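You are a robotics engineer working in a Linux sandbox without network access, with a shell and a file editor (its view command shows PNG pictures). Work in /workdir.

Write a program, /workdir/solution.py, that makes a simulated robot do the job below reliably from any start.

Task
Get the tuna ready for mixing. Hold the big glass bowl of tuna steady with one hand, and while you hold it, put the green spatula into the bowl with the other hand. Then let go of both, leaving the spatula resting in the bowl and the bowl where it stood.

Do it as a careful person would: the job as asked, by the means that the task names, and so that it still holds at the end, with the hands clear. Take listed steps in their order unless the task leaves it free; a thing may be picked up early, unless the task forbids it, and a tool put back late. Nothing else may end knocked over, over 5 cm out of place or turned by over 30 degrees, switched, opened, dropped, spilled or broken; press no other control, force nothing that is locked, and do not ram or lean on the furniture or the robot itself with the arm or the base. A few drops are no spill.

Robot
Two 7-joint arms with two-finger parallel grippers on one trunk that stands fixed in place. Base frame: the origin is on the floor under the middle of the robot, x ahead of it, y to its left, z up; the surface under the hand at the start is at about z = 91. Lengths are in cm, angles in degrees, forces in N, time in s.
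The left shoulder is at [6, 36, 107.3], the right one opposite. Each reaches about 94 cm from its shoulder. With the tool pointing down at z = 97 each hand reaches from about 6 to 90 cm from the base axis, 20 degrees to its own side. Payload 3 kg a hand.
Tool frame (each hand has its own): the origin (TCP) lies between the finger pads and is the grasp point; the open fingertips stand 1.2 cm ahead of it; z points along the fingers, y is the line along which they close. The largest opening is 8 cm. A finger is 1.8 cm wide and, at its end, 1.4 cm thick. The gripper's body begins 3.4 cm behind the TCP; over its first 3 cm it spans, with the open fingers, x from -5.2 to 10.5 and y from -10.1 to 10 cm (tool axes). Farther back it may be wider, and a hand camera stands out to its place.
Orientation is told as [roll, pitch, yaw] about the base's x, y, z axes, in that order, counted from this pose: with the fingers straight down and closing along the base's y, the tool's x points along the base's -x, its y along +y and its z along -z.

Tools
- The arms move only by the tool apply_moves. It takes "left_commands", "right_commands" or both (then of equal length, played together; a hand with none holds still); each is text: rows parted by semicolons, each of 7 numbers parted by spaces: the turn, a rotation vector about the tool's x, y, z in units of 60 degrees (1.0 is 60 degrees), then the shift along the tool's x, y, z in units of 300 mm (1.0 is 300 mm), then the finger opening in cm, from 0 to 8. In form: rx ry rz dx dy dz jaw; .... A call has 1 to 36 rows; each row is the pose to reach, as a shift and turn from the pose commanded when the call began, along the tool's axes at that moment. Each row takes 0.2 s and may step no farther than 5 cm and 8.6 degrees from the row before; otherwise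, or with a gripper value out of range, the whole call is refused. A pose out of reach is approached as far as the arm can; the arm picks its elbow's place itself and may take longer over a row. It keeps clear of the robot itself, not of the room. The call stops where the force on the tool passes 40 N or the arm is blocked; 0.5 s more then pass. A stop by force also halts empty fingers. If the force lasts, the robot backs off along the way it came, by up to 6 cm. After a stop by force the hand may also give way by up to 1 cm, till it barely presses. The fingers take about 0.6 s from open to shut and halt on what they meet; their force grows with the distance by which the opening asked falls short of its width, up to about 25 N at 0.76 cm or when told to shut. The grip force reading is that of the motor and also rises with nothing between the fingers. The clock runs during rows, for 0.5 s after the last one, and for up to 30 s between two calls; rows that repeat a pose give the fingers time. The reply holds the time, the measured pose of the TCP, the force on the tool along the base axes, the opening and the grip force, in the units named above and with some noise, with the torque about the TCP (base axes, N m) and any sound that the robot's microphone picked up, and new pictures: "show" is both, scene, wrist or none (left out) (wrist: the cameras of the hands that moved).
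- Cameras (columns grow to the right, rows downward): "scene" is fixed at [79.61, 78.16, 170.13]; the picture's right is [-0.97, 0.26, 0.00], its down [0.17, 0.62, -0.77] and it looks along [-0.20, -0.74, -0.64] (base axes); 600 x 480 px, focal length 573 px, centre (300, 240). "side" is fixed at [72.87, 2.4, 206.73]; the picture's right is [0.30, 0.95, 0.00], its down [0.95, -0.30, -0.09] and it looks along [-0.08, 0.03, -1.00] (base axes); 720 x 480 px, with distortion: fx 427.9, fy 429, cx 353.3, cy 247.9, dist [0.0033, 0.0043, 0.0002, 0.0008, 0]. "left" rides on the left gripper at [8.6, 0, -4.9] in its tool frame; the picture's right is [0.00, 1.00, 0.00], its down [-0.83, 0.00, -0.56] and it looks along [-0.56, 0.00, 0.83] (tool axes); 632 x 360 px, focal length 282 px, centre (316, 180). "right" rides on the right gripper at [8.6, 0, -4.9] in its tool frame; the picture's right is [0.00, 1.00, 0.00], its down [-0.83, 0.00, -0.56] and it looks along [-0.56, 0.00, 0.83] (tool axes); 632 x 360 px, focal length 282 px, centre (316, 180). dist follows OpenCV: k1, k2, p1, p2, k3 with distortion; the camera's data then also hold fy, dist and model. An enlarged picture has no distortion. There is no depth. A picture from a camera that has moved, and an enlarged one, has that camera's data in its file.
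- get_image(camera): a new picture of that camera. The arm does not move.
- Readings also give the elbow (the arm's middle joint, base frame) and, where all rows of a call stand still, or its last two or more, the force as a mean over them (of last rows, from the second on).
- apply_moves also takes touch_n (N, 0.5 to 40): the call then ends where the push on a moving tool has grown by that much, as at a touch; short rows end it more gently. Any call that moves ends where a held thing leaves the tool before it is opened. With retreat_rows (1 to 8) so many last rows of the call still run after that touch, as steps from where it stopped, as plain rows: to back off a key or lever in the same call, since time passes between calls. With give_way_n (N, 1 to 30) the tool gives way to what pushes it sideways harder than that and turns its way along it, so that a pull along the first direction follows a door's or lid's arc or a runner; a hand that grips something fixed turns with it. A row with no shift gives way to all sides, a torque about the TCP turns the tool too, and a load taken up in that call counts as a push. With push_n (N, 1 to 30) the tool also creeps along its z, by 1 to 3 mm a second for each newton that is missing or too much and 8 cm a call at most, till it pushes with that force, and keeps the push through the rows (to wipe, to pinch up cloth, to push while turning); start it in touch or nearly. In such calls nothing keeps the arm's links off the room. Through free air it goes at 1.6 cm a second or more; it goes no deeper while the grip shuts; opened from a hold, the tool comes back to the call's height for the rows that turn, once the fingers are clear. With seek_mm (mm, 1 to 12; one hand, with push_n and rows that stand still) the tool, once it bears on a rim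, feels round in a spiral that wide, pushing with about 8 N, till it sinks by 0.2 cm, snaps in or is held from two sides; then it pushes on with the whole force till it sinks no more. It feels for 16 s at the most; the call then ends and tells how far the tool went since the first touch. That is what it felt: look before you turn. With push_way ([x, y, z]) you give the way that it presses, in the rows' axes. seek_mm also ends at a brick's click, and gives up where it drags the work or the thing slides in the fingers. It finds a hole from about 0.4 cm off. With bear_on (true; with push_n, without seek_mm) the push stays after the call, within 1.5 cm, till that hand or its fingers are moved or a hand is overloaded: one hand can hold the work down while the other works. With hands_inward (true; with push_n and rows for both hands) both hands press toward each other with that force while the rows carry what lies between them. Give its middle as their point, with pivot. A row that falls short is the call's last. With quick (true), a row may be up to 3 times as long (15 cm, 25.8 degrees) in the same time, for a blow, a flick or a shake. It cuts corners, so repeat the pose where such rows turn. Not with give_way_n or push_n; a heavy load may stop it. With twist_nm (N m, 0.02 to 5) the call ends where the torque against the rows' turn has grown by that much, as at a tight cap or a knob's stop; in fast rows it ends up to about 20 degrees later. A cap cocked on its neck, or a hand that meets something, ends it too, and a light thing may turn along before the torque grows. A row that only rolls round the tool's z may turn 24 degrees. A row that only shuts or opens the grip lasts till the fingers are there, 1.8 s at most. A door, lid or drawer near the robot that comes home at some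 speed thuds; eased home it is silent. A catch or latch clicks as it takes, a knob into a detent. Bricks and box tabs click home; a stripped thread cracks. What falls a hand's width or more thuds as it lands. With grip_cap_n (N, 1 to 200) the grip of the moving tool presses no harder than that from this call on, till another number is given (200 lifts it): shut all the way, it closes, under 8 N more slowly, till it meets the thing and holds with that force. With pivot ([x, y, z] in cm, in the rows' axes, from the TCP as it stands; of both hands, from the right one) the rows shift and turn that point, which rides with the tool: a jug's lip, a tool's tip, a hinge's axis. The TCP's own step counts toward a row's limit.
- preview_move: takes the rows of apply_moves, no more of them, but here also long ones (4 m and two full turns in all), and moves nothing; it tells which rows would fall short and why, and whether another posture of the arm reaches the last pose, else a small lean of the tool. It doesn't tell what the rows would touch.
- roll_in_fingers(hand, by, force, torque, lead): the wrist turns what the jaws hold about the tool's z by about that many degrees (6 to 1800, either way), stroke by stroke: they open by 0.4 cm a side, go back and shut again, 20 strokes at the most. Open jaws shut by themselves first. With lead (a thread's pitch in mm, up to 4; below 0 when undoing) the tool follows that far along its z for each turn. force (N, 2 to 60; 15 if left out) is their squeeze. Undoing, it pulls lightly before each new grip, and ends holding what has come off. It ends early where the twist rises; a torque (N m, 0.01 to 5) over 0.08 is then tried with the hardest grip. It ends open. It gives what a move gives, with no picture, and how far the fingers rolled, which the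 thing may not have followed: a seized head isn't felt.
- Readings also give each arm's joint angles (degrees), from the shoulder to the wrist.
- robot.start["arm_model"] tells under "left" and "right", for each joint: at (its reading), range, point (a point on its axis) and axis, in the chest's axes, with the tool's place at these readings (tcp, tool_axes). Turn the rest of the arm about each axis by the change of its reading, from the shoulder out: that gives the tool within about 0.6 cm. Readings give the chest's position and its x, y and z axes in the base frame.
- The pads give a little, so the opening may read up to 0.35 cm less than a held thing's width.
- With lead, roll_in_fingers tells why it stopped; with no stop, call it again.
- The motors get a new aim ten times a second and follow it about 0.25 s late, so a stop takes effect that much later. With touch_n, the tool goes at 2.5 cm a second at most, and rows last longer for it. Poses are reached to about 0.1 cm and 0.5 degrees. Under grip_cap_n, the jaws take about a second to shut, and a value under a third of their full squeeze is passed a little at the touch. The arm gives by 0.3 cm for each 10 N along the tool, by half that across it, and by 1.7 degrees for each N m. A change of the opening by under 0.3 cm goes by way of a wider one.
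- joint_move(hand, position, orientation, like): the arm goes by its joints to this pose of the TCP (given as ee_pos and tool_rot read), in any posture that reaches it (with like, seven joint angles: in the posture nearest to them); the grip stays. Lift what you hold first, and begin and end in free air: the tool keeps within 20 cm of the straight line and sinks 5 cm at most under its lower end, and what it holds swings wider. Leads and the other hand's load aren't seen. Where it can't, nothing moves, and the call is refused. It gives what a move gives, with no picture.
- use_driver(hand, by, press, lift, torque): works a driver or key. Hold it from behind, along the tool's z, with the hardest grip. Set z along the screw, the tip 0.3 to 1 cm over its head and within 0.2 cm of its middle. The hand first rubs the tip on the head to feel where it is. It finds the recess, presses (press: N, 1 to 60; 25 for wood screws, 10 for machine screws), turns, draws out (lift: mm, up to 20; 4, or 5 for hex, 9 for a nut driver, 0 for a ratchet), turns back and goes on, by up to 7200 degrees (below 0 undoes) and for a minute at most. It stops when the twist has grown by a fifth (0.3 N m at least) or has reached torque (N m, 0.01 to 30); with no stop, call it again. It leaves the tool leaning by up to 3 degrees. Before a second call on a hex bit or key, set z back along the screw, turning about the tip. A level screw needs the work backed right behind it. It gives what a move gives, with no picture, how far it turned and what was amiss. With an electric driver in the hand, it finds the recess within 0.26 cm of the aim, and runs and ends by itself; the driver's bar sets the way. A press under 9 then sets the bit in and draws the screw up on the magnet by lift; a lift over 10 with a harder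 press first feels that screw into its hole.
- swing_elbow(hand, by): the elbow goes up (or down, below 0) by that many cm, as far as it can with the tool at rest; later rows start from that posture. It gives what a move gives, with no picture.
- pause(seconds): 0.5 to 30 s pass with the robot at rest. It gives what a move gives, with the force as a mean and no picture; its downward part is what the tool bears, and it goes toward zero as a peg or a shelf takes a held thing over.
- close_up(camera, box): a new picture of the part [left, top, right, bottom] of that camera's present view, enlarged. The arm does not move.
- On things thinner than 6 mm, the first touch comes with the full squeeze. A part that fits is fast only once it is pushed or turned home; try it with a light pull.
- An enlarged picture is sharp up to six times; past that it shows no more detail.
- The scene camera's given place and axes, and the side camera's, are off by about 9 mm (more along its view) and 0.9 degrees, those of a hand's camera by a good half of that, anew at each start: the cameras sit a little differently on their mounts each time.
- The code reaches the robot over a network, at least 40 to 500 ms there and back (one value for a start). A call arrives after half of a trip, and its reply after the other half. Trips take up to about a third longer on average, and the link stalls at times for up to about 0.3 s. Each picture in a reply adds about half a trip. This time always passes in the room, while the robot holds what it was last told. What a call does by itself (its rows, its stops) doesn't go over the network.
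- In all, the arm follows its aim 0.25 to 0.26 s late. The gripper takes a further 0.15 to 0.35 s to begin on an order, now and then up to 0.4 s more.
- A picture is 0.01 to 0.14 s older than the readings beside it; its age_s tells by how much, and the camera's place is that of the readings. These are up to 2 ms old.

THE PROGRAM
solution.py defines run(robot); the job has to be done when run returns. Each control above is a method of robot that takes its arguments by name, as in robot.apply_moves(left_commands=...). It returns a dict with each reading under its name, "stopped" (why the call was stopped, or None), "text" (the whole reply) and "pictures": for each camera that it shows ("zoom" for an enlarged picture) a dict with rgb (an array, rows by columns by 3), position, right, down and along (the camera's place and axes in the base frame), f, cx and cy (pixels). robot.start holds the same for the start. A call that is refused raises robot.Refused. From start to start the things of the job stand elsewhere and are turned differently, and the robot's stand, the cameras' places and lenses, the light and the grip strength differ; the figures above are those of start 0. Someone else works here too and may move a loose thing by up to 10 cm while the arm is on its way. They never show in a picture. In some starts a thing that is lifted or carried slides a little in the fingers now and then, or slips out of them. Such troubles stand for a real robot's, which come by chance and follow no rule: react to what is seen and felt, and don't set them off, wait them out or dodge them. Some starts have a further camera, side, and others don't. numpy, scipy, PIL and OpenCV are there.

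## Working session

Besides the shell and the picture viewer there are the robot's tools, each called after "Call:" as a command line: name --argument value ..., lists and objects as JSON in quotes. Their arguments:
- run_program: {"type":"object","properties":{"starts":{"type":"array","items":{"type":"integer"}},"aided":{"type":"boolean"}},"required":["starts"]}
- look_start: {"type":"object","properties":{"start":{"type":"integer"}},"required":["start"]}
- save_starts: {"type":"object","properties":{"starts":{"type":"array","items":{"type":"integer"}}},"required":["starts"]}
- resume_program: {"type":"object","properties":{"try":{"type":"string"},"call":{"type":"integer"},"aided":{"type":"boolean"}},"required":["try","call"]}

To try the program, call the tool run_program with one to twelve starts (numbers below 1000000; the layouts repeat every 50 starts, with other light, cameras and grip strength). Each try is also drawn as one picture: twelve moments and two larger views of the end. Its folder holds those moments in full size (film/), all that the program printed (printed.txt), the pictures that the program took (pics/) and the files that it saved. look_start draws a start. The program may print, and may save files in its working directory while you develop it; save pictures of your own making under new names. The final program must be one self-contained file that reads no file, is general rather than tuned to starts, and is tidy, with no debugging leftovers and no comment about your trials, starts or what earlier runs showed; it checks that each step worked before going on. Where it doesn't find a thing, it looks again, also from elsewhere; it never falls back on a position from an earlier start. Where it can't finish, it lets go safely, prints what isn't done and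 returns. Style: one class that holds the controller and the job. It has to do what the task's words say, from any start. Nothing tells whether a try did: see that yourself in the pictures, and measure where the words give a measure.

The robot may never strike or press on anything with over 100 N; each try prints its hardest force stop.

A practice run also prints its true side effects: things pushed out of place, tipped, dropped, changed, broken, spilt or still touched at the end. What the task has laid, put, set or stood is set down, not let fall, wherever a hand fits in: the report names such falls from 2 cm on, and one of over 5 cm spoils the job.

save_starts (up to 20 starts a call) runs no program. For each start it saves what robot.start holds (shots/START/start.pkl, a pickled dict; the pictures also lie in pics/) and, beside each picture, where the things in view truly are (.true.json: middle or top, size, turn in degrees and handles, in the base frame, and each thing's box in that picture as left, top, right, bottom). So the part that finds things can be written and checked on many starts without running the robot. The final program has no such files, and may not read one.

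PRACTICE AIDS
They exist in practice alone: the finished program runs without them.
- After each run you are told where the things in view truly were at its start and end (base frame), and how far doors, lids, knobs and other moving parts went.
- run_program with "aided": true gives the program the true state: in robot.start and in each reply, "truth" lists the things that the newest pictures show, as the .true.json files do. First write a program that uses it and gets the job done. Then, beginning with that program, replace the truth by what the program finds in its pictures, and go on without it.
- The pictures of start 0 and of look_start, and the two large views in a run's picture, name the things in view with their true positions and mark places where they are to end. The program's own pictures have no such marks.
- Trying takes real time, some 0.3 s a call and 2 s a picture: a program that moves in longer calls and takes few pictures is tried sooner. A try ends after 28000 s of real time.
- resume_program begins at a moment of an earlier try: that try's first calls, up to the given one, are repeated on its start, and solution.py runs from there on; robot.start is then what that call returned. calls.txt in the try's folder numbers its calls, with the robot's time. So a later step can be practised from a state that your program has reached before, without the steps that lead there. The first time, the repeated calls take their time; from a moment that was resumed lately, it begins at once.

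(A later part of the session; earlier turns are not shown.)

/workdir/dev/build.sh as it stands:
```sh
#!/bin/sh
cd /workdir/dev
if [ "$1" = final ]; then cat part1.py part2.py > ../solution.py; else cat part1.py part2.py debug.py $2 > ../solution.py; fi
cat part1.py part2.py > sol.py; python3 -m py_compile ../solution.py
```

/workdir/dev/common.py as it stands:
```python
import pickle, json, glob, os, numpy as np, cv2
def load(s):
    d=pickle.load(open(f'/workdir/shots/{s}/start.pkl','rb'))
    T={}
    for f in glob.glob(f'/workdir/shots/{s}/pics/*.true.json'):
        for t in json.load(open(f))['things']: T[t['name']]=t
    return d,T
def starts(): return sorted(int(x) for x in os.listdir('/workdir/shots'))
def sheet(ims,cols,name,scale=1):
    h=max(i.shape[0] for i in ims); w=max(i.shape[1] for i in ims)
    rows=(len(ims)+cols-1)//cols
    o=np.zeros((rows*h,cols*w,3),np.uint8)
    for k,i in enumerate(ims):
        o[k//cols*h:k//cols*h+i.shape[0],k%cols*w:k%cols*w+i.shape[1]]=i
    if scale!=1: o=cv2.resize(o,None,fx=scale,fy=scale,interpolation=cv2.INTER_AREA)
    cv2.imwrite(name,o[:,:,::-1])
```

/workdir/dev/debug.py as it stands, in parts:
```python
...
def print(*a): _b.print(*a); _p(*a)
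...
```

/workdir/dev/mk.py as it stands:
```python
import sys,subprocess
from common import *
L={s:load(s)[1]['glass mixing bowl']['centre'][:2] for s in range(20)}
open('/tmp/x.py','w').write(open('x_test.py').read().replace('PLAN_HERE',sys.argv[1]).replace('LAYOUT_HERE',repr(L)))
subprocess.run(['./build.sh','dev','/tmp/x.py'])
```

```bash
cd /workdir; ls runs/032_start20/ runs/032_start20/film; ls runs/032_start20/pics | grep png | tr '\n' ' '; cat runs/032_start20/pics/$(ls runs/032_start20/pics | grep 'scene.json' | head -1) | head -c 600
```

```text
runs/032_start20/:
calls.txt
film
film.png
pics
printed.txt
solution.py

runs/032_start20/film:
00_0s.png
01_10s.png
02_16s.png
03_28s.png
04_41s.png
05_50s.png
06_59s.png
07_72s.png
08_77s.png
09_89s.png
10_104s.png
11_105s.png
000_left.png 000_right.png 000_scene.png 000_side.png 005_left.png 006_scene.png 007_side.png 011_left.png 012_scene.png 013_side.png 016_left.png 020_left.png 023_left.png 032_right.png 033_scene.png 034_side.png 036_right.png 037_scene.png 038_side.png 040_right.png 041_scene.png 042_side.png 045_scene.png 046_right.png 047_left.png 048_side.png 054_scene.png 055_right.png 056_left.png 057_side.png 075_scene.png 076_right.png 077_left.png 078_side.png {"position": [84.53, 75.9, 177.37], "right": [-0.9547, 0.2977, 0.0], "down": [0.2021, 0.6483, -0.7341], "along": [-0.2185, -0.7008, -0.679], "f": 558.2, "cx": 300.0, "cy": 240.0, "age_s": 0.04}
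```

```bash
cd /workdir; cat > dev/montage.py <<'EOF'
import sys,glob,json,os,numpy as np,cv2
run,out=sys.argv[1],sys.argv[2]; B=eval(sys.argv[3])
def crop(png,p,cm,size=250):
    d=json.load(open(png[:-3]+'json')); im=cv2.imread(png); r=np.array(p)-d['position']
    z=r@d['along']; u=d['cx']+d['f']*(r@d['right'])/z; v=d['cy']+d['f']*(r@d['down'])/z; h=d['f']*cm/z
    return cv2.resize(cv2.getRectSubPix(im,(int(2*h),int(2*h)),(u,v)),(size,size),interpolation=cv2.INTER_CUBIC)
cols=[]
for s,b in B.items():
    P=f'runs/{run}_start{s}/pics/'; p=[*b,100]
    sc=sorted(glob.glob(P+'*_scene.png')); num=lambda f:int(os.path.basename(f)[:3])
    k=max(i for i in range(len(sc)-1) if num(sc[i+1])-num(sc[i])>=15)
    hands=[f for f in sorted(glob.glob(P+'*.png')) if 0<num(f)-num(sc[k])<=2]
    d=[json.load(open(f[:-3]+'json')) for f in hands]
    hold=hands[int(np.argmin([x['position'][2] for x in d]))]
    a=cv2.resize(cv2.imread(hold),(250,142),interpolation=cv2.INTER_AREA)
    side=sorted(glob.glob(P+'*_side.png'))
    col=np.vstack([a,crop(sc[-1],p,22),crop(side[-1],p,22) if side else np.zeros((250,250,3),np.uint8)])
    cv2.putText(col,str(s),(4,20),0,.7,(0,0,255),2); cols.append(col)
while len(cols)%5: cols.append(np.zeros_like(cols[0]))
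cv2.imwrite(out,np.vstack([np.hstack(cols[i:i+5]) for i in range(0,len(cols),5)]))
EOF
python3 dev/montage.py 032 /tmp/m032.png "{20:(91.5,-7.4),21:(65.5,-7.2),22:(85.8,-9.5),23:(73.2,2.1),24:(81,2.4),25:(77,4.9),26:(87.4,0),27:(82.8,-3.2),28:(76.7,-5.4),29:(82.9,-1.5)}"
```

```text
(no output)
```

View /tmp/m032.png

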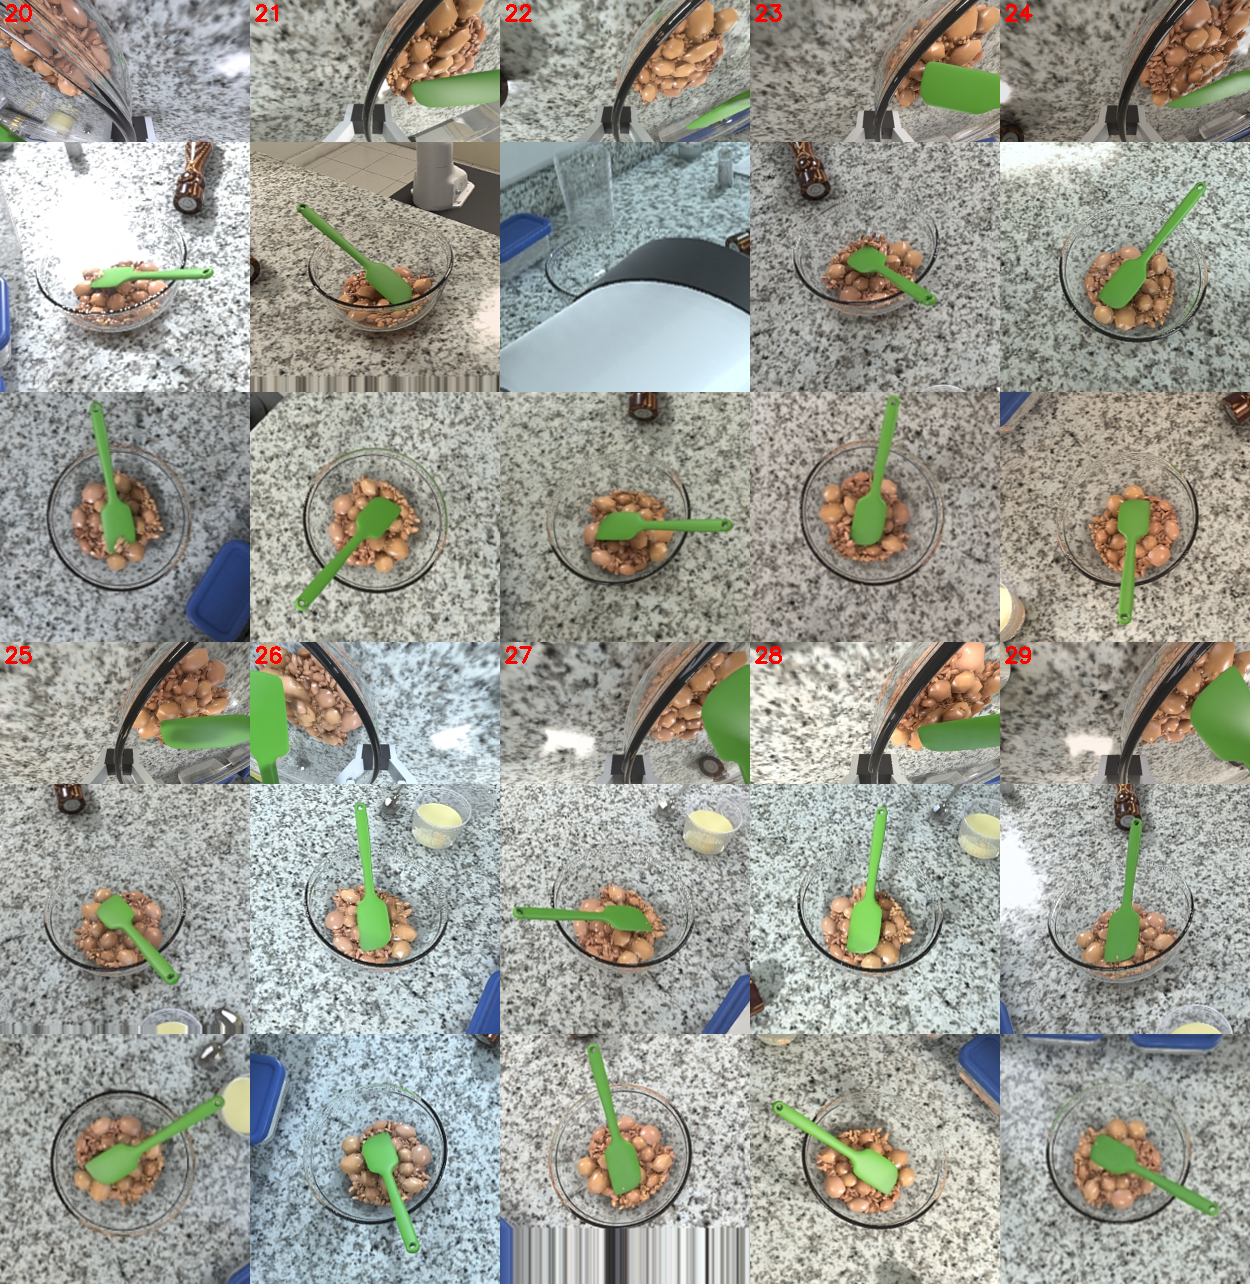

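View /workdir/runs/032_start22/film.png

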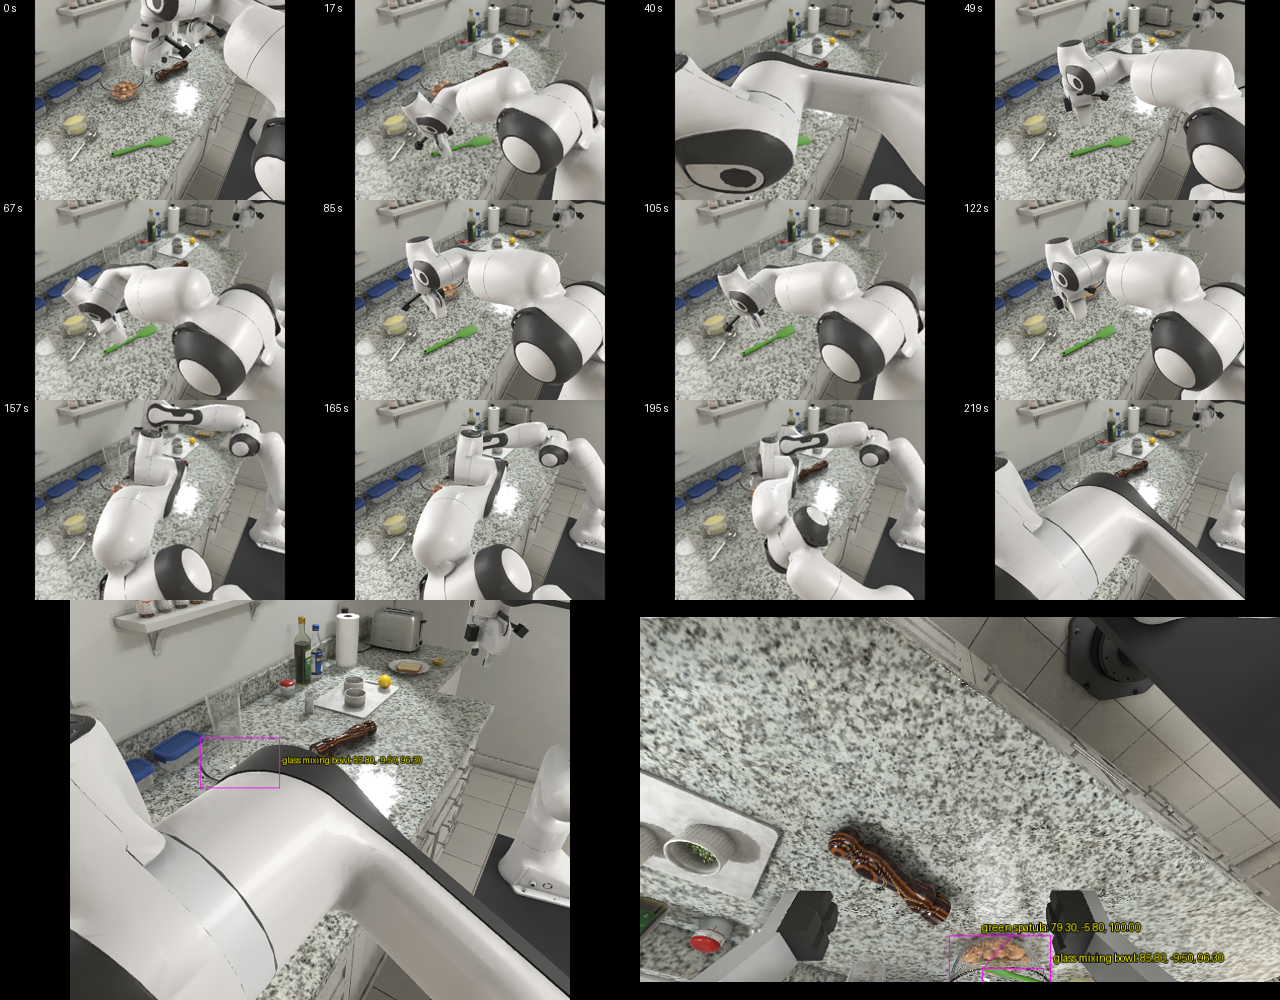

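```bash
cd /workdir/dev; cp ../solution.py old/final_1.py; python3 mk.py "{k:['noside'] for k in range(20)}"; python3 - <<'EOF'
import json,glob,numpy as np
for f in sorted(glob.glob('/workdir/runs/032_*/pics/000_scene.json'))+[f'/workdir/shots/{s}/pics/000_scene.json' for s in range(20)]:
    print(f.split('/')[3],np.round(json.load(open(f))['position']).astype(int),end='; ')
EOF
```

```text
032_start20 [ 85  76 177]; 032_start21 [116  38 154]; 032_start22 [ 16  62 163]; 032_start23 [ 99  66 183]; 032_start24 [114  -8 174]; 032_start25 [ 93  55 183]; 032_start26 [103 -49 177]; 032_start27 [105 -47 170]; 032_start28 [ 97 -46 170]; 032_start29 [ 96  63 172]; 0 [ 80  78 170]; 1 [ 95 -78 162]; 2 [107  47 173]; 3 [107 -53 158]; 4 [ 83 -57 160]; 5 [102 -54 164]; 6 [104  26 185]; 7 [ 67 -73 163]; 8 [102  60 184]; 9 [  83 -114  175]; 10 [114  38 156]; 11 [ 82  69 184]; 12 [112 -30 180]; 13 [104  95 176]; 14 [107  77 163]; 15 [ 94  59 171]; 16 [103  81 163]; 17 [112  47 155]; 18 [ 83  70 153]; 19 [ 90 129 177]; 
```

Call:
run_program --starts '[22,72]' --aided true

```text
start 22: the program ran to its end; ended at 118 s after 66 calls; force stops 0; side effects: none; picture: runs/033_start22/film.png
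truly, at the start (base frame, cm): glass mixing bowl middle [85.6, -9.6, 96.3], turned -99.0 degrees; green spatula middle [52.9, 17.9, 91.5], turned -128.0 degrees
truly, at the end (base frame, cm): glass mixing bowl middle [85.7, -9.6, 96.3], turned -99.0 degrees; green spatula middle [80.5, -4.9, 99.8], turned -39.0 degrees
truly, parts that move: top base unit drawer slides from 0 (shut) to 475 (open) mm: 0 at the start, 0 to 0 on the way, 0 at the end; second base unit drawer slides from 0 (shut) to 475 (open) mm: 0 at the start, 0 to 0 on the way, 0 at the end; head of the pepper mill turns from 0 (shut) to 360 (open) degrees: 0 at the start, 0 to 0 on the way, 0 at the end; grind nut of the pepper mill turns from 0 (shut) to 270 (open) degrees: 135 at the start, 135 to 135 on the way, 135 at the end; base unit drawer slides from 0 (shut) to 475 (open) mm: 0 at the start, 0 to 0 on the way, 0 at the end
Done: the spatula rests in the bowl and both hands are clear.

start 72: the program ran to its end; ended at 95 s after 61 calls; force stops 0; side effects: none; picture: runs/033_start72/film.png
truly, at the start (base frame, cm): glass mixing bowl middle [85.6, -9.6, 96.3], turned -99.0 degrees; green spatula middle [52.9, 17.9, 91.5], turned -128.0 degrees; pepper mill middle [72.8, -43.8, 94.1], turned -17.0 degrees; mayonnaise spoon middle [75.0, 32.0, 91.9], turned -82.0 degrees
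truly, at the end (base frame, cm): glass mixing bowl middle [85.7, -9.7, 96.3], turned -100.0 degrees; green spatula middle [80.8, -5.0, 99.8], turned -36.0 degrees
truly, parts that move: head of the pepper mill turns from 0 (shut) to 360 (open) degrees: 0 at the start, 0 to 0 on the way, 0 at the end; grind nut of the pepper mill turns from 0 (shut) to 270 (open) degrees: 135 at the start, 135 to 135 on the way, 135 at the end
Done: the spatula rests in the bowl and both hands are clear.
```

```bash
cd /workdir; cut -c1-200 runs/033_start22/log.txt; cat runs/033_start72/pics/000_scene.json | head -c 60; echo; cat runs/032_start22/calls.txt | awk '{printf "%s:%s:%s ", $1,$2,substr($4,1,3)}' | head -c 1500
```

```text
INJECT noside
[0 0s] survey bowl [85.19 -9.94] ([85.6, -9.6, 96.3], -99.0, 0) spat [  52.79   16.99   91.55 -127.96    0.      0.  ] ([52.9, 17.9, 91.5], -128.0, 0)
[1 0s] option ('left', 20.3, (20, 0)) 4.6
[5 11s] spat [  52.81   17.68   91.55 -127.68    0.      0.  ] ([52.9, 17.9, 91.5], -128.0, 0) agreed 1.00
[9 16s] spat [  52.98   17.85   91.55 -127.6     0.      0.  ] ([52.9, 17.9, 91.5], -128.0, 0) agreed 1.00
[12 21s] spat [  52.97   17.86   91.55 -127.61    0.      0.  ] ([52.9, 17.9, 91.5], -128.0, 0) agreed 1.00
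[13 24s] jaws 0 left [  56.97   22.87   92.61 -127.3   -19.7    -0.1 ] w 2.01 40.0 F [1.0, -1.1, 0.2] M [-0.01, 0.01, 0.04] [18.9, 12.8, -9.4, 123.8, 23.7, 55.5, -133.4]
[15 25s] grip [ -6.53   0.03   1.09   0.51 -19.79   0.  ] spat [  52.97   17.8    93.45 -127.94    0.19   -0.1 ] ([53.0, 17.9, 93.5], -128.0, 1) agreed 1.00
[17 28s] grip [ -6.49   0.03   1.23   0.41 -20.55   0.35] spat [  52.96   17.69  103.76 -127.87    0.65   -0.43] ([53.0, 17.7, 103.9], -128.0, 0) agreed 1.00
[19 33s] hold right [-110  180    0] spat [ 63.9    7.89 111.38 -40.5    7.65  -0.01]
[22 38s] bowl [85.32 -9.38] ([85.6, -9.6, 96.3], -99.0, 0)
[25 41s] bowl [85.5 -9.5] ([85.6, -9.6, 96.3], -99.0, 0)
[28 44s] bowl [85.94 -9.56] ([85.6, -9.6, 96.3], -99.0, 0)
[30 51s] jaws 0 right [ 81.84 -20.9  100.88 161.     0.   -14.3 ] w 0.51 20.5 F [-4.6, -1.0, 0.4] M [0.07, -0.05, 0.42] [25.6, 45.0, -27.0, 66.7, 34.2, 68.6, -166.1]
[33 51s] grip [ -6.5    0.06   1.24   0.3  -20.92   0.64] spat [ 63.88   7.9  111.29 -39.99   8.12  -0.28] ([63.9, 8.0, 111.5], -40.0, 8) agreed 1.00
[39 64s] grip [ -6.55  -0.     1.19  -0.13 -20.6    1.22] spat [ 81.02  -5.26 103.94 -39.76   7.6   -0.5 ] ([81.0, -5.2, 104.1], -40.0, 8) agreed 1.00
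[40 67s] before jaws 0 {'force': 3, 'rows': 10} left [ 76.1   -1.25 104.63 -40.3  -12.4    1.3 ] w 2.01 40.3 F [0.2, -0.3, -1.0] M [0.04, 0.03, -0.03]
[42 69s]    true ([80.4, -4.7, 100.4], -39.0, 28)
[43 72s] before jaws 5.0 {} left [ 76.14  -1.38 103.83 -40.4  -12.4    1.3 ] w 2.07 3.6 F [0.2, -0.7, -0.1] M [0.02, 0.03, 0.02]
[45 74s]    true ([80.5, -4.9, 99.8], -39.0, 25)
[50 85s]    true ([80.5, -4.9, 99.8], -39.0, 25)
[56 95s] missing bowl ['scene', 'right', 'left']
[61 106s] missing spatula ['right', 'left', 'left', 'scene']
[66 118s] survey bowl [85.62 -9.37] ([85.7, -9.6, 96.3], -99.0, 0) spat [ 80.41  -4.78  99.86 -38.98  26.35  -2.99] ([80.5, -4.9, 99.8], -39.0, 25)
Done: the spatula rests in the bowl and both hands are clear.
cpu 9.7 lowest elbow [32.81, -27.54, 124.42]
{"position": [89.71, -71.61, 157.08], "right": [0.9567, 0.29
1:2.9:pre 2:6.6:app 3:11.5:app 4:11.7:get 5:12.1:get 6:12.4:get 7:15.2:app 8:17.5:app 9:17.7:get 10:18.1:get 11:18.4:get 12:20.9:app 13:22.7:app 14:22.9:get 15:25.6:app 16:26.7:app 17:26.9:get 18:29.2:app 19:31.6:app 20:33.5:app 21:35.6:app 22:39.5:app 23:39.8:get 24:40.1:get 25:40.4:get 26:40.8:get 27:44.3:pre 28:48.0:app 29:48.2:get 30:48.6:get 31:48.9:get 32:51.5:app 33:53.9:app 34:54.1:get 35:54.5:get 36:54.8:get 37:57.4:app 38:59.5:app 39:59.7:get 40:62.7:app 41:63.8:app 42:64.0:get 43:66.6:app 44:68.9:app 45:70.2:app 46:72.2:app 47:76.1:app 48:76.3:get 49:76.7:get 50:77.0:get 51:77.3:get 52:80.8:pre 53:84.5:app 54:84.7:get 55:85.1:get 56:85.5:get 57:88.2:app 58:90.6:app 59:90.8:get 60:91.1:get 61:91.5:get 62:94.1:app 63:95.8:app 64:96.0:get 65:99.1:app 66:100.2:app 67:100.4:get 68:103.1:app 69:105.2:app 70:107.1:app 71:109.1:app 72:112.8:app 73:113.0:get 74:113.3:get 75:113.7:get 76:114.0:get 77:117.1:pre 78:121.2:app 79:121.4:get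 80:121.8:get 81:122.1:get 82:124.9:app 83:127.4:app 84:127.7:get 85:128.0:get 86:128.3:get 87:130.8:app 88:133.2:app 89:133.5:get 90:136.8:app 91:138.0:app 92:138.2:get 93:140.7:app 94:141.0:get 95:141.5:pre 96:147.0:app 97:152.3:app 98:156.7:app 99:156.9:get 100:157.2:get 101:157.6:get 102:160.4:app 103:160.6:get 104:160.9:get 105:161.3:get 106:164.7:app 107:164.9:get 108:165.2:get 109:165.6:get 110:167.1:app 111:172.0:app 112:172.2:get 113:172.6:get 114:173.0:get 115:173.3:get 116:174.8:app 117:180.1:app 118:185.2:app 119:185.5:get 120:185.8
```

```bash
cd /workdir; python3 - <<'EOF'
import glob,re,numpy as np
rows=[]
for f in sorted(glob.glob('runs/02[1-8]*/log.txt')+glob.glob('runs/03*/log.txt')):
    L=open(f).read().split('\n'); opt=None
    for i,l in enumerate(L):
        if '] option' in l: opt=l.split('option')[1].rsplit(' ',1)[0]
        m=re.search(r'\] jaws 0 (\w+) +\[(.*?)\] w ([\d.]+) ([\d.]+)',l)
        if m and 1.5<float(m[3]):
            p=np.array(m[2].split(),float)
            if p[2]>93.3: continue
            zs=[];res='ok'
            for x in L[i+1:]:
                g=re.search(r'\] grip \[(.*?)\]',x)
                if g: zs.append(float(g[1].split()[2]))
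                if 'INJECT drop' in x or 'INJECT droop' in x: break
                if 'slipped' in x: res='SLIP'; break
                if 'before jaws' in x or 'Looking' in x: break
            rows.append((float(m[4]),f[5:-8],opt,p[2],zs,res))
for r in sorted(rows): print('%.0f'%r[0],*r[1:])
EOF
```

```text
20 026_start154  ('left', 20.3, (20, 180)) 92.47 [0.94, 0.94, 0.87, 0.87] ok
21 026_start119  ('right', 20.3, (20, 0)) 92.52 [1.2, 1.24, 1.2, 1.18] ok
21 027_start154  ('left', 20.3, (10, 0)) 92.39 [0.83, 0.86, 0.82, 0.85] ok
21 022_start6  ('left', 20.3, (20, 0)) 92.48 [1.01, 1.12, 0.96, 0.96] ok
21 022_start5  ('right', 20.3, (20, 0)) 92.45 [0.82, 0.82, 0.15, 0.62] ok
22 024_start100  ('right', 20.3, (10, 0)) 92.42 [0.96, 0.91, 0.89, 0.93] ok
22 022_start1  ('left', 20.3, (30, 180)) 92.59 [1.07, 1.09, 1.17, 1.15] ok
22 024_start100  ('right', 20.3, (20, 0)) 92.47 [0.84, 0.65] ok
22 024_start100  ('right', 20.3, (20, 0)) 92.61 [1.04, 1.1] SLIP
23 022_start56  ('left', 20.3, (20, 0)) 92.7 [1.18, 1.08, 1.15, 1.2] ok
24 028_start156  ('left', 20.3, (10, 0)) 92.48 [1.03, 1.05, 0.98, 0.99] ok
25 023_start55  ('right', 20.3, (20, 0)) 92.61 [1.08, 1.14] ok
26 024_start115  ('left', 20.3, (20, 0)) 92.44 [0.87, 0.89] ok
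26 024_start115  ('left', 20.3, (20, 0)) 92.51 [1.05, 1.03, 0.94, 0.98] ok
26 033_start72  ('left', 20.3, (20, 0)) 92.54 [1.04, 1.03, 0.87, 1.02] ok
26 021_start8  ('left', 20.3, (30, 180)) 92.55 [1.02, 1.07, 1.11, 1.03] ok
26 026_start163  ('right', 20.3, (10, 0)) 92.43 [0.85, 0.9, 0.81, 0.85] ok
26 024_start118  ('left', 20.3, (10, 0)) 92.37 [0.78, 0.81, 0.73, 0.76] ok
26 024_start118  ('left', 20.3, (20, 0)) 92.54 [0.99, 1.03] ok
26 024_start102  ('right', 20.3, (20, 0)) 92.54 [1.01, 1.02] ok
26 028_start161  ('right', 20.3, (5, 180)) 92.38 [0.76, 0.76, 0.79, 0.75] ok
27 022_start53  ('left', 20.3, (10, 0)) 92.47 [0.87, 0.9, 0.96, 0.95] ok
28 028_start159  ('right', 20.3, (10, 0)) 92.39 [0.82, 0.85] ok
29 022_start17  ('left', 20.3, (30, 180)) 92.51 [1.01, 1.07, 1.02, 0.99] ok
30 022_start19  ('left', 20.3, (20, 0)) 92.5 [0.94, 0.92] SLIP
30 031_start158  ('left', 20.3, (30, 180)) 92.54 [1.01, 1.03] ok
30 022_start19  ('right', 20.3, (20, 0)) 92.52 [1.16] SLIP
30 024_start103  ('left', 20.3, (20, 0)) 92.52 [0.89, 0.96] ok
30 026_start168  ('left', 20.3, (10, 0)) 92.41 [0.88, 0.87] ok
30 022_start19  ('right', 20.3, (20, 0)) 92.6 [0.98, 1.02, 0.84, 1.04] ok
31 026_start111  ('right', 20.3, (5, 180)) 92.47 [] SLIP
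31 028_start152  ('right', 20.3, (0, 0)) 92.32 [0.79, 0.84, 0.83, 0.84] ok
31 026_start111  ('right', 20.3, (5, 180)) 92.4 [0.87, 0.89, 0.81, 0.86] ok
32 026_start152  ('right', 20.3, (10, 0)) 92.41 [0.93, 0.97, 1.03, 1.07] ok
32 028_start152  ('right', 20.3, (10, 0)) 92.36 [0.91, 0.96] ok
32 026_start150  ('right', 20.3, (10, 0)) 92.36 [0.94] SLIP
32 026_start150  ('right', 20.3, (20, 0)) 92.47 [0.88, 0.87, 0.97, 1.08] ok
33 026_start164  ('left', 20.3, (20, 0)) 92.49 [1.11, 1.13] SLIP
33 026_start164  ('left', 20.3, (10, 0)) 92.47 [1.03, 1.0, 1.08, 1.1] ok
33 028_start151  ('left', 20.3, (30, 180)) 92.53 [0.99, 1.02, 1.05, 1.11] ok
33 026_start110  ('right', 20.3, (10, 0)) 92.49 [0.88, 0.9] ok
33 024_start110  ('right', 20.3, (20, 0)) 92.58 [0.93, 0.95] ok
34 026_start110  ('right', 20.3, (0, 0)) 92.29 [0.76, 0.78, 0.73, 0.8] ok
36 022_start7  ('right', 20.3, (20, 180)) 92.55 [] SLIP
36 026_start107  ('right', 20.3, (20, 180)) 92.51 [0.96, 0.98, 1.01, 1.04] ok
36 022_start7  ('right', 20.3, (20, 180)) 92.53 [1.05, 1.11, 1.13, 1.17] ok
37 024_start104  ('left', 20.3, (20, 0)) 92.56 [1.05, 1.06] SLIP
37 024_start104  ('left', 20.3, (10, 0)) 92.42 [0.94] SLIP
38 024_start104  ('left', 20.3, (0, 0)) 92.3 [0.83, 0.87, 0.84] ok
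38 031_start153  ('left', 20.3, (10, 0)) 92.39 [0.8, 0.83] ok
38 031_start153  ('left', 20.3, (20, 0)) 92.56 [1.03, 1.04, 1.0, 0.97] ok
39 022_start16  ('left', 20.3, (30, 180)) 92.65 [1.15, 1.2, 1.16, 1.05] ok
39 031_start155  ('right', 20.3, (10, 0)) 92.4 [0.89, 0.87] ok
40 031_start169  ('right', 20.3, (20, 0)) 92.5 [0.91, 0.95, 0.94, 0.9] ok
40 033_start22  ('left', 20.3, (20, 0)) 92.61 [1.09, 1.23, 1.24, 1.19] ok
40 022_start14  ('left', 20.3, (10, 0)) 92.46 [0.93, 0.92, 0.92, 0.89] ok
41 026_start106  ('left', 20.3, (10, 0)) 92.38 [0.83, 0.8] ok
41 024_start113  ('right', 20.3, (10, 0)) 92.41 [0.86, 0.85] ok
41 028_start160  ('right', 20.3, (10, 0)) 92.37 [0.68, 0.66, 0.75, 0.84] ok
42 028_start162  ('right', 20.3, (10, 0)) 92.41 [0.88, 0.93] ok
43 028_start165  ('left', 20.3, (10, 0)) 92.55 [1.03, 1.04] ok
44 022_start11  ('right', 20.3, (5, 180)) 92.37 [0.89, 0.93, 0.96, 1.0] ok
45 024_start112  ('left', 20.3, (20, 0)) 92.48 [0.93, 1.07, 0.86, 0.9] ok
45 024_start112  ('right', 20.3, (20, 0)) 92.51 [1.08, 1.15] SLIP
45 024_start112  ('right', 20.3, (10, 0)) 92.4 [0.97, 0.97] ok
45 025_start112  ('right', 20.3, (10, 0)) 92.43 [0.93, 0.96] ok
45 024_start109  ('right', 20.3, (20, 0)) 92.52 [0.88, 0.92] ok
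45 025_start112  ('right', 20.3, (20, 0)) 92.53 [1.04, 1.08, 1.0, 1.19] ok
```

```bash
cd /workdir/dev; ./build.sh dev; cat x_grip.py; python3 - <<'EOF'
import cv2,numpy as np,glob,os
P='/workdir/runs/032_start22/pics/'
fs=sorted(glob.glob(P+'*_left.png')); print([os.path.basename(f)[:3] for f in fs])
EOF
```

```text
class Test(Dev):
    def true(s, h):
        s.robot.get_image(camera=h); c, y, t = s.tr('green spatula'); return pose(*c[:2], 91.55, y), c[2], t
    def run(s):
        h = 'right'; s.park('left')
        T = s.true('scene')[0]
        s.move(h, raised(T @ grip_pose(23, 10, 0), 12), jaw=OPEN)
        for tilt, dz in ((20, 0), (5, .1), (35, 0)):
          for at in (20, 23.4, 23.8, 24.2, 24.6, 25, 25.5):
            T = s.true(h)[0]; g = T @ grip_pose(at, tilt, 0) if tilt < 30 else T @ grip_pose(at, -tilt, 0)
            s.move(h, raised(g, 2), speed=1.5, jaw=4.5); s.move(h, raised(g, dz), speed=.4)
            s.set_jaws(h, 0, rows=6); z0 = s.pose(h)[2, 3] - g[2, 3]
            w = s.readings[h + '_gripper_width']; s.move(h, raised(g, 4), speed=1); out = []
            for f in (18, 14, 11, 8, 6):
                s.set_jaws(h, 0, force=f, rows=8); t = s.true(h)[2]; out.append('%.0f:%d' % (s.readings[h + '_grip_force'], t))
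                if t > 5 or s.readings[h + '_gripper_width'] < 1: break
            print('tilt', tilt, 'at', at, 'tips %.2f' % (z0 + .1), w, *out)
            if s.readings[h + '_gripper_width'] > 1: s.move(h, raised(g, dz + .1), speed=.6)
            s.set_jaws(h, 4.5); s.move(h, raised(g, 4), speed=1.5)
JOB = Test; TRUTH_LOOK = False
['000', '005', '012', '017', '021', '031', '036', '042', '048', '051', '061', '066', '072', '077', '081', '091', '096', '101', '106', '110', '112', '134', '142', '161']
```

Call:
run_program --starts '[22]' --aided true

```text
start 22: the program ran to its end; ended at 110 s after 70 calls; force stops 0; side effects: none; picture: runs/034_start22/film.png
truly, at the start (base frame, cm): glass mixing bowl middle [85.6, -9.6, 96.3], turned -99.0 degrees; green spatula middle [52.9, 17.9, 91.5], turned -128.0 degrees
truly, at the end (base frame, cm): glass mixing bowl middle [85.7, -9.6, 96.3], turned -100.0 degrees; green spatula middle [80.4, -4.8, 99.9], turned -37.0 degrees
truly, parts that move: top base unit drawer slides from 0 (shut) to 475 (open) mm: 0 at the start, 0 to 0 on the way, 0 at the end; second base unit drawer slides from 0 (shut) to 475 (open) mm: 0 at the start, 0 to 0 on the way, 0 at the end; head of the pepper mill turns from 0 (shut) to 360 (open) degrees: 0 at the start, 0 to 0 on the way, 0 at the end; base unit drawer slides from 0 (shut) to 475 (open) mm: 0 at the start, 0 to 0 on the way, 0 at the end; grind nut of the pepper mill turns from 0 (shut) to 270 (open) degrees: 135 at the start, 135 to 135 on the way, 135 at the end
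Done: the spatula rests in the bowl and both hands are clear.
```

```bash
cd /workdir; cut -c1-190 runs/034_start22/log.txt | head -12; python3 - <<'EOF'
import cv2,numpy as np,json
ims=[]
for run,ns in (('032',['017','021','048','051','077','081','106','110']),):
    for n in ns:
        f=f'/workdir/runs/{run}_start22/pics/{n}_left.png'; d=json.load(open(f[:-3]+'json'))
        tcp=np.array(d['position']); 
        r,dn,al=(np.array(d[k]) for k in('right','down','along'))
        x=-0.83*dn-0.56*al; z=-0.56*dn+0.83*al
        print(n,np.round(tcp-8.6*x+4.9*z,2),'tilt',round(np.degrees(np.arccos(-z[2]/np.linalg.norm(z))),1))
        im=cv2.imread(f)[180:360,166:466]; im=cv2.resize(im,None,fx=2,fy=2); cv2.putText(im,n,(4,24),0,.8,(0,0,255),2); ims.append(im)
cv2.imwrite('/tmp/g.png',np.vstack([np.hstack(ims[i:i+2]) for i in range(0,8,2)]))
EOF
```

```text
[0 0s] survey bowl [85.44 -9.88] ([85.6, -9.6, 96.3], -99.0, 0) spat [  52.92   17.11   91.55 -127.91    0.      0.  ] ([52.9, 17.9, 91.5], -128.0, 0)
[1 0s] option ('left', 20.3, (20, 0)) 4.6
[6 11s] spat [  52.88   17.79   91.55 -127.73    0.      0.  ] ([52.9, 17.9, 91.5], -128.0, 0) agreed 1.00
[11 17s] spat [  53.     17.87   91.55 -127.62    0.      0.  ] ([52.9, 17.9, 91.5], -128.0, 0) agreed 1.00
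[14 22s] spat [  53.04   17.82   91.55 -127.3     0.      0.  ] ([52.9, 17.9, 91.5], -128.0, 0) agreed 1.00
[15 25s] jaws 0 left [  57.03   22.87   92.66 -127.9   -20.2     0.  ] w 1.98 39.7 F [0.5, 0.1, -0.4] M [0.02, 0.01, 0.03] [18.5, 13.1, -9.2, 123.4, 24.0, 56.1, -134.2]
[17 26s] grip [ -6.51   0.     1.15   0.1  -20.24  -0.11] spat [  53.     17.74   93.43 -127.96    0.14    0.11] ([52.9, 17.8, 93.4], -128.0, 1) agreed 1.00
[19 29s] grip [ -6.52   0.02   1.22   0.14 -20.85   0.06] spat [  53.07   17.71  103.75 -128.06    0.75   -0.06] ([53.0, 17.8, 103.9], -128.0, 1) agreed 1.00
[21 34s] hold right [-110    0    0] spat [ 64.17   7.95 111.41 -40.22   7.85   0.02]
[25 38s] bowl [85.56 -9.44] ([85.6, -9.6, 96.3], -99.0, 0)
[29 42s] bowl [85.56 -9.44] ([85.6, -9.6, 96.3], -99.0, 0)
[33 46s] bowl [85.56 -9.44] ([85.6, -9.6, 96.3], -99.0, 0)
017 [56.92 22.94 92.56] tilt 20.2
021 [56.96 22.96 94.49] tilt 20.1
048 [57.1  22.84 92.42] tilt 29.9
051 [57.11 22.86 94.43] tilt 29.8
077 [61.85 22.79 92.29] tilt 10.5
081 [61.79 22.78 94.14] tilt 10.5
106 [61.77 23.37 92.36] tilt 19.8
110 [61.86 23.44 94.32] tilt 19.8
```

View /tmp/g.png

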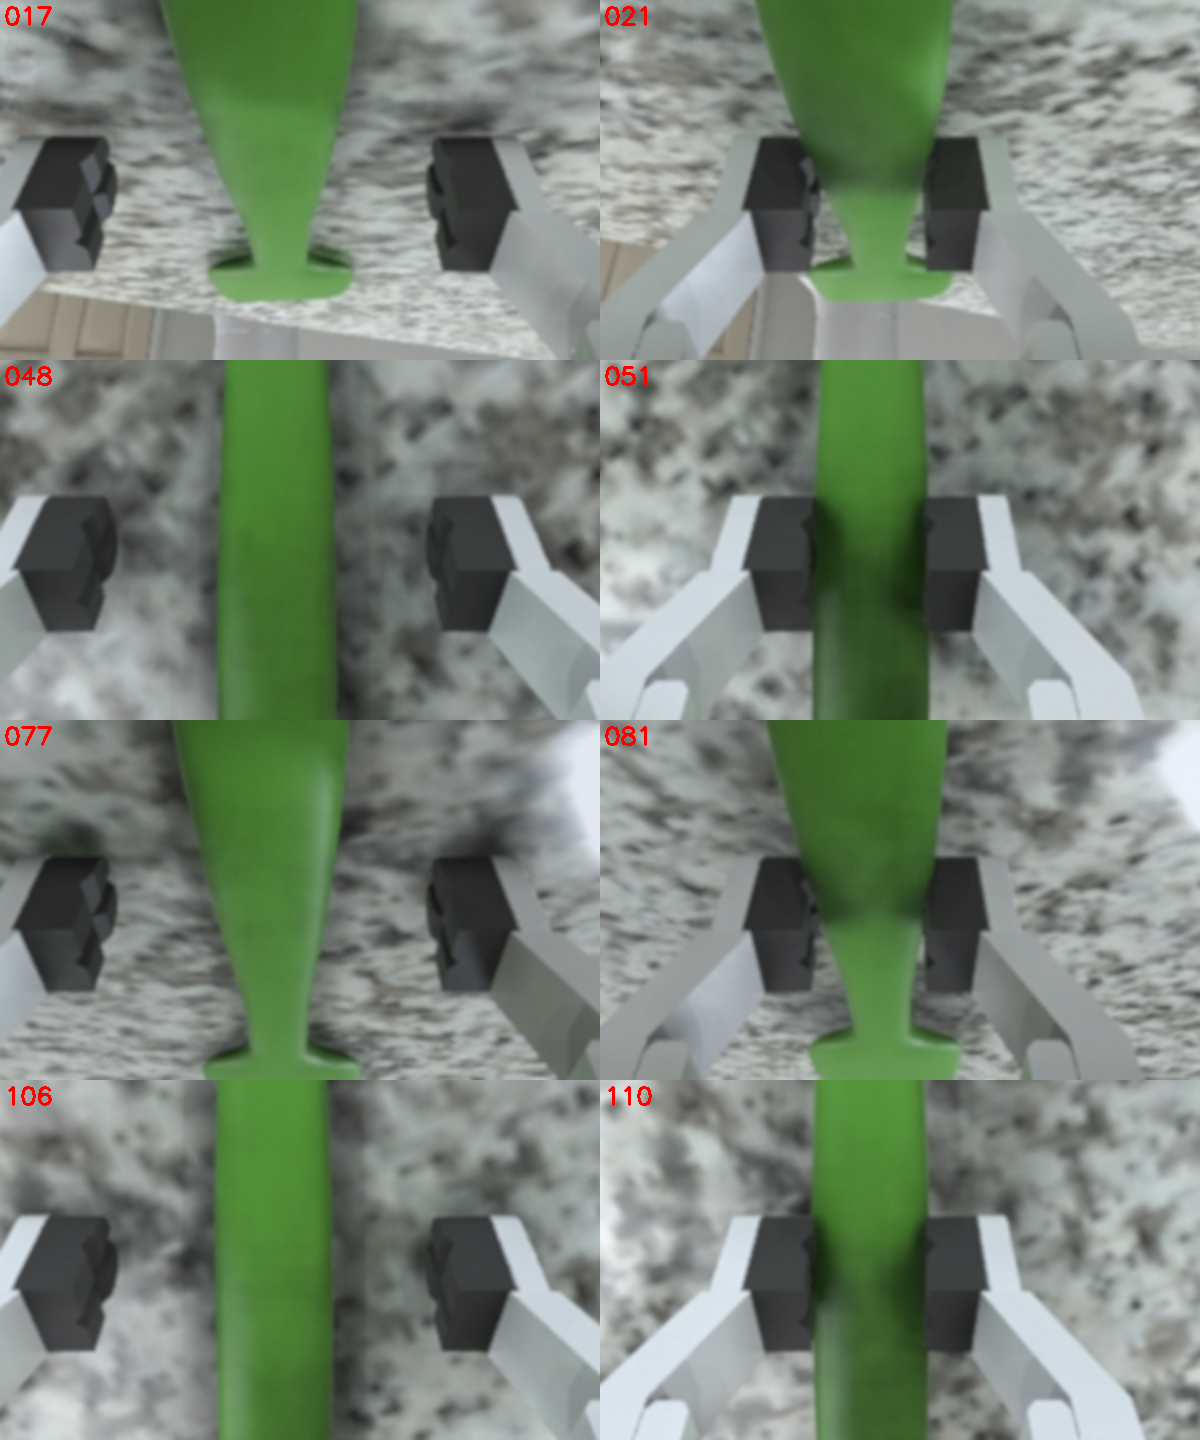

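```bash
cd /workdir/dev; ./build.sh final; md5sum ../solution.py old/final_1.py
```

```text
2dd6792f90f1335c45d614e4cf1b99a2  ../solution.py
2dd6792f90f1335c45d614e4cf1b99a2  old/final_1.py
```

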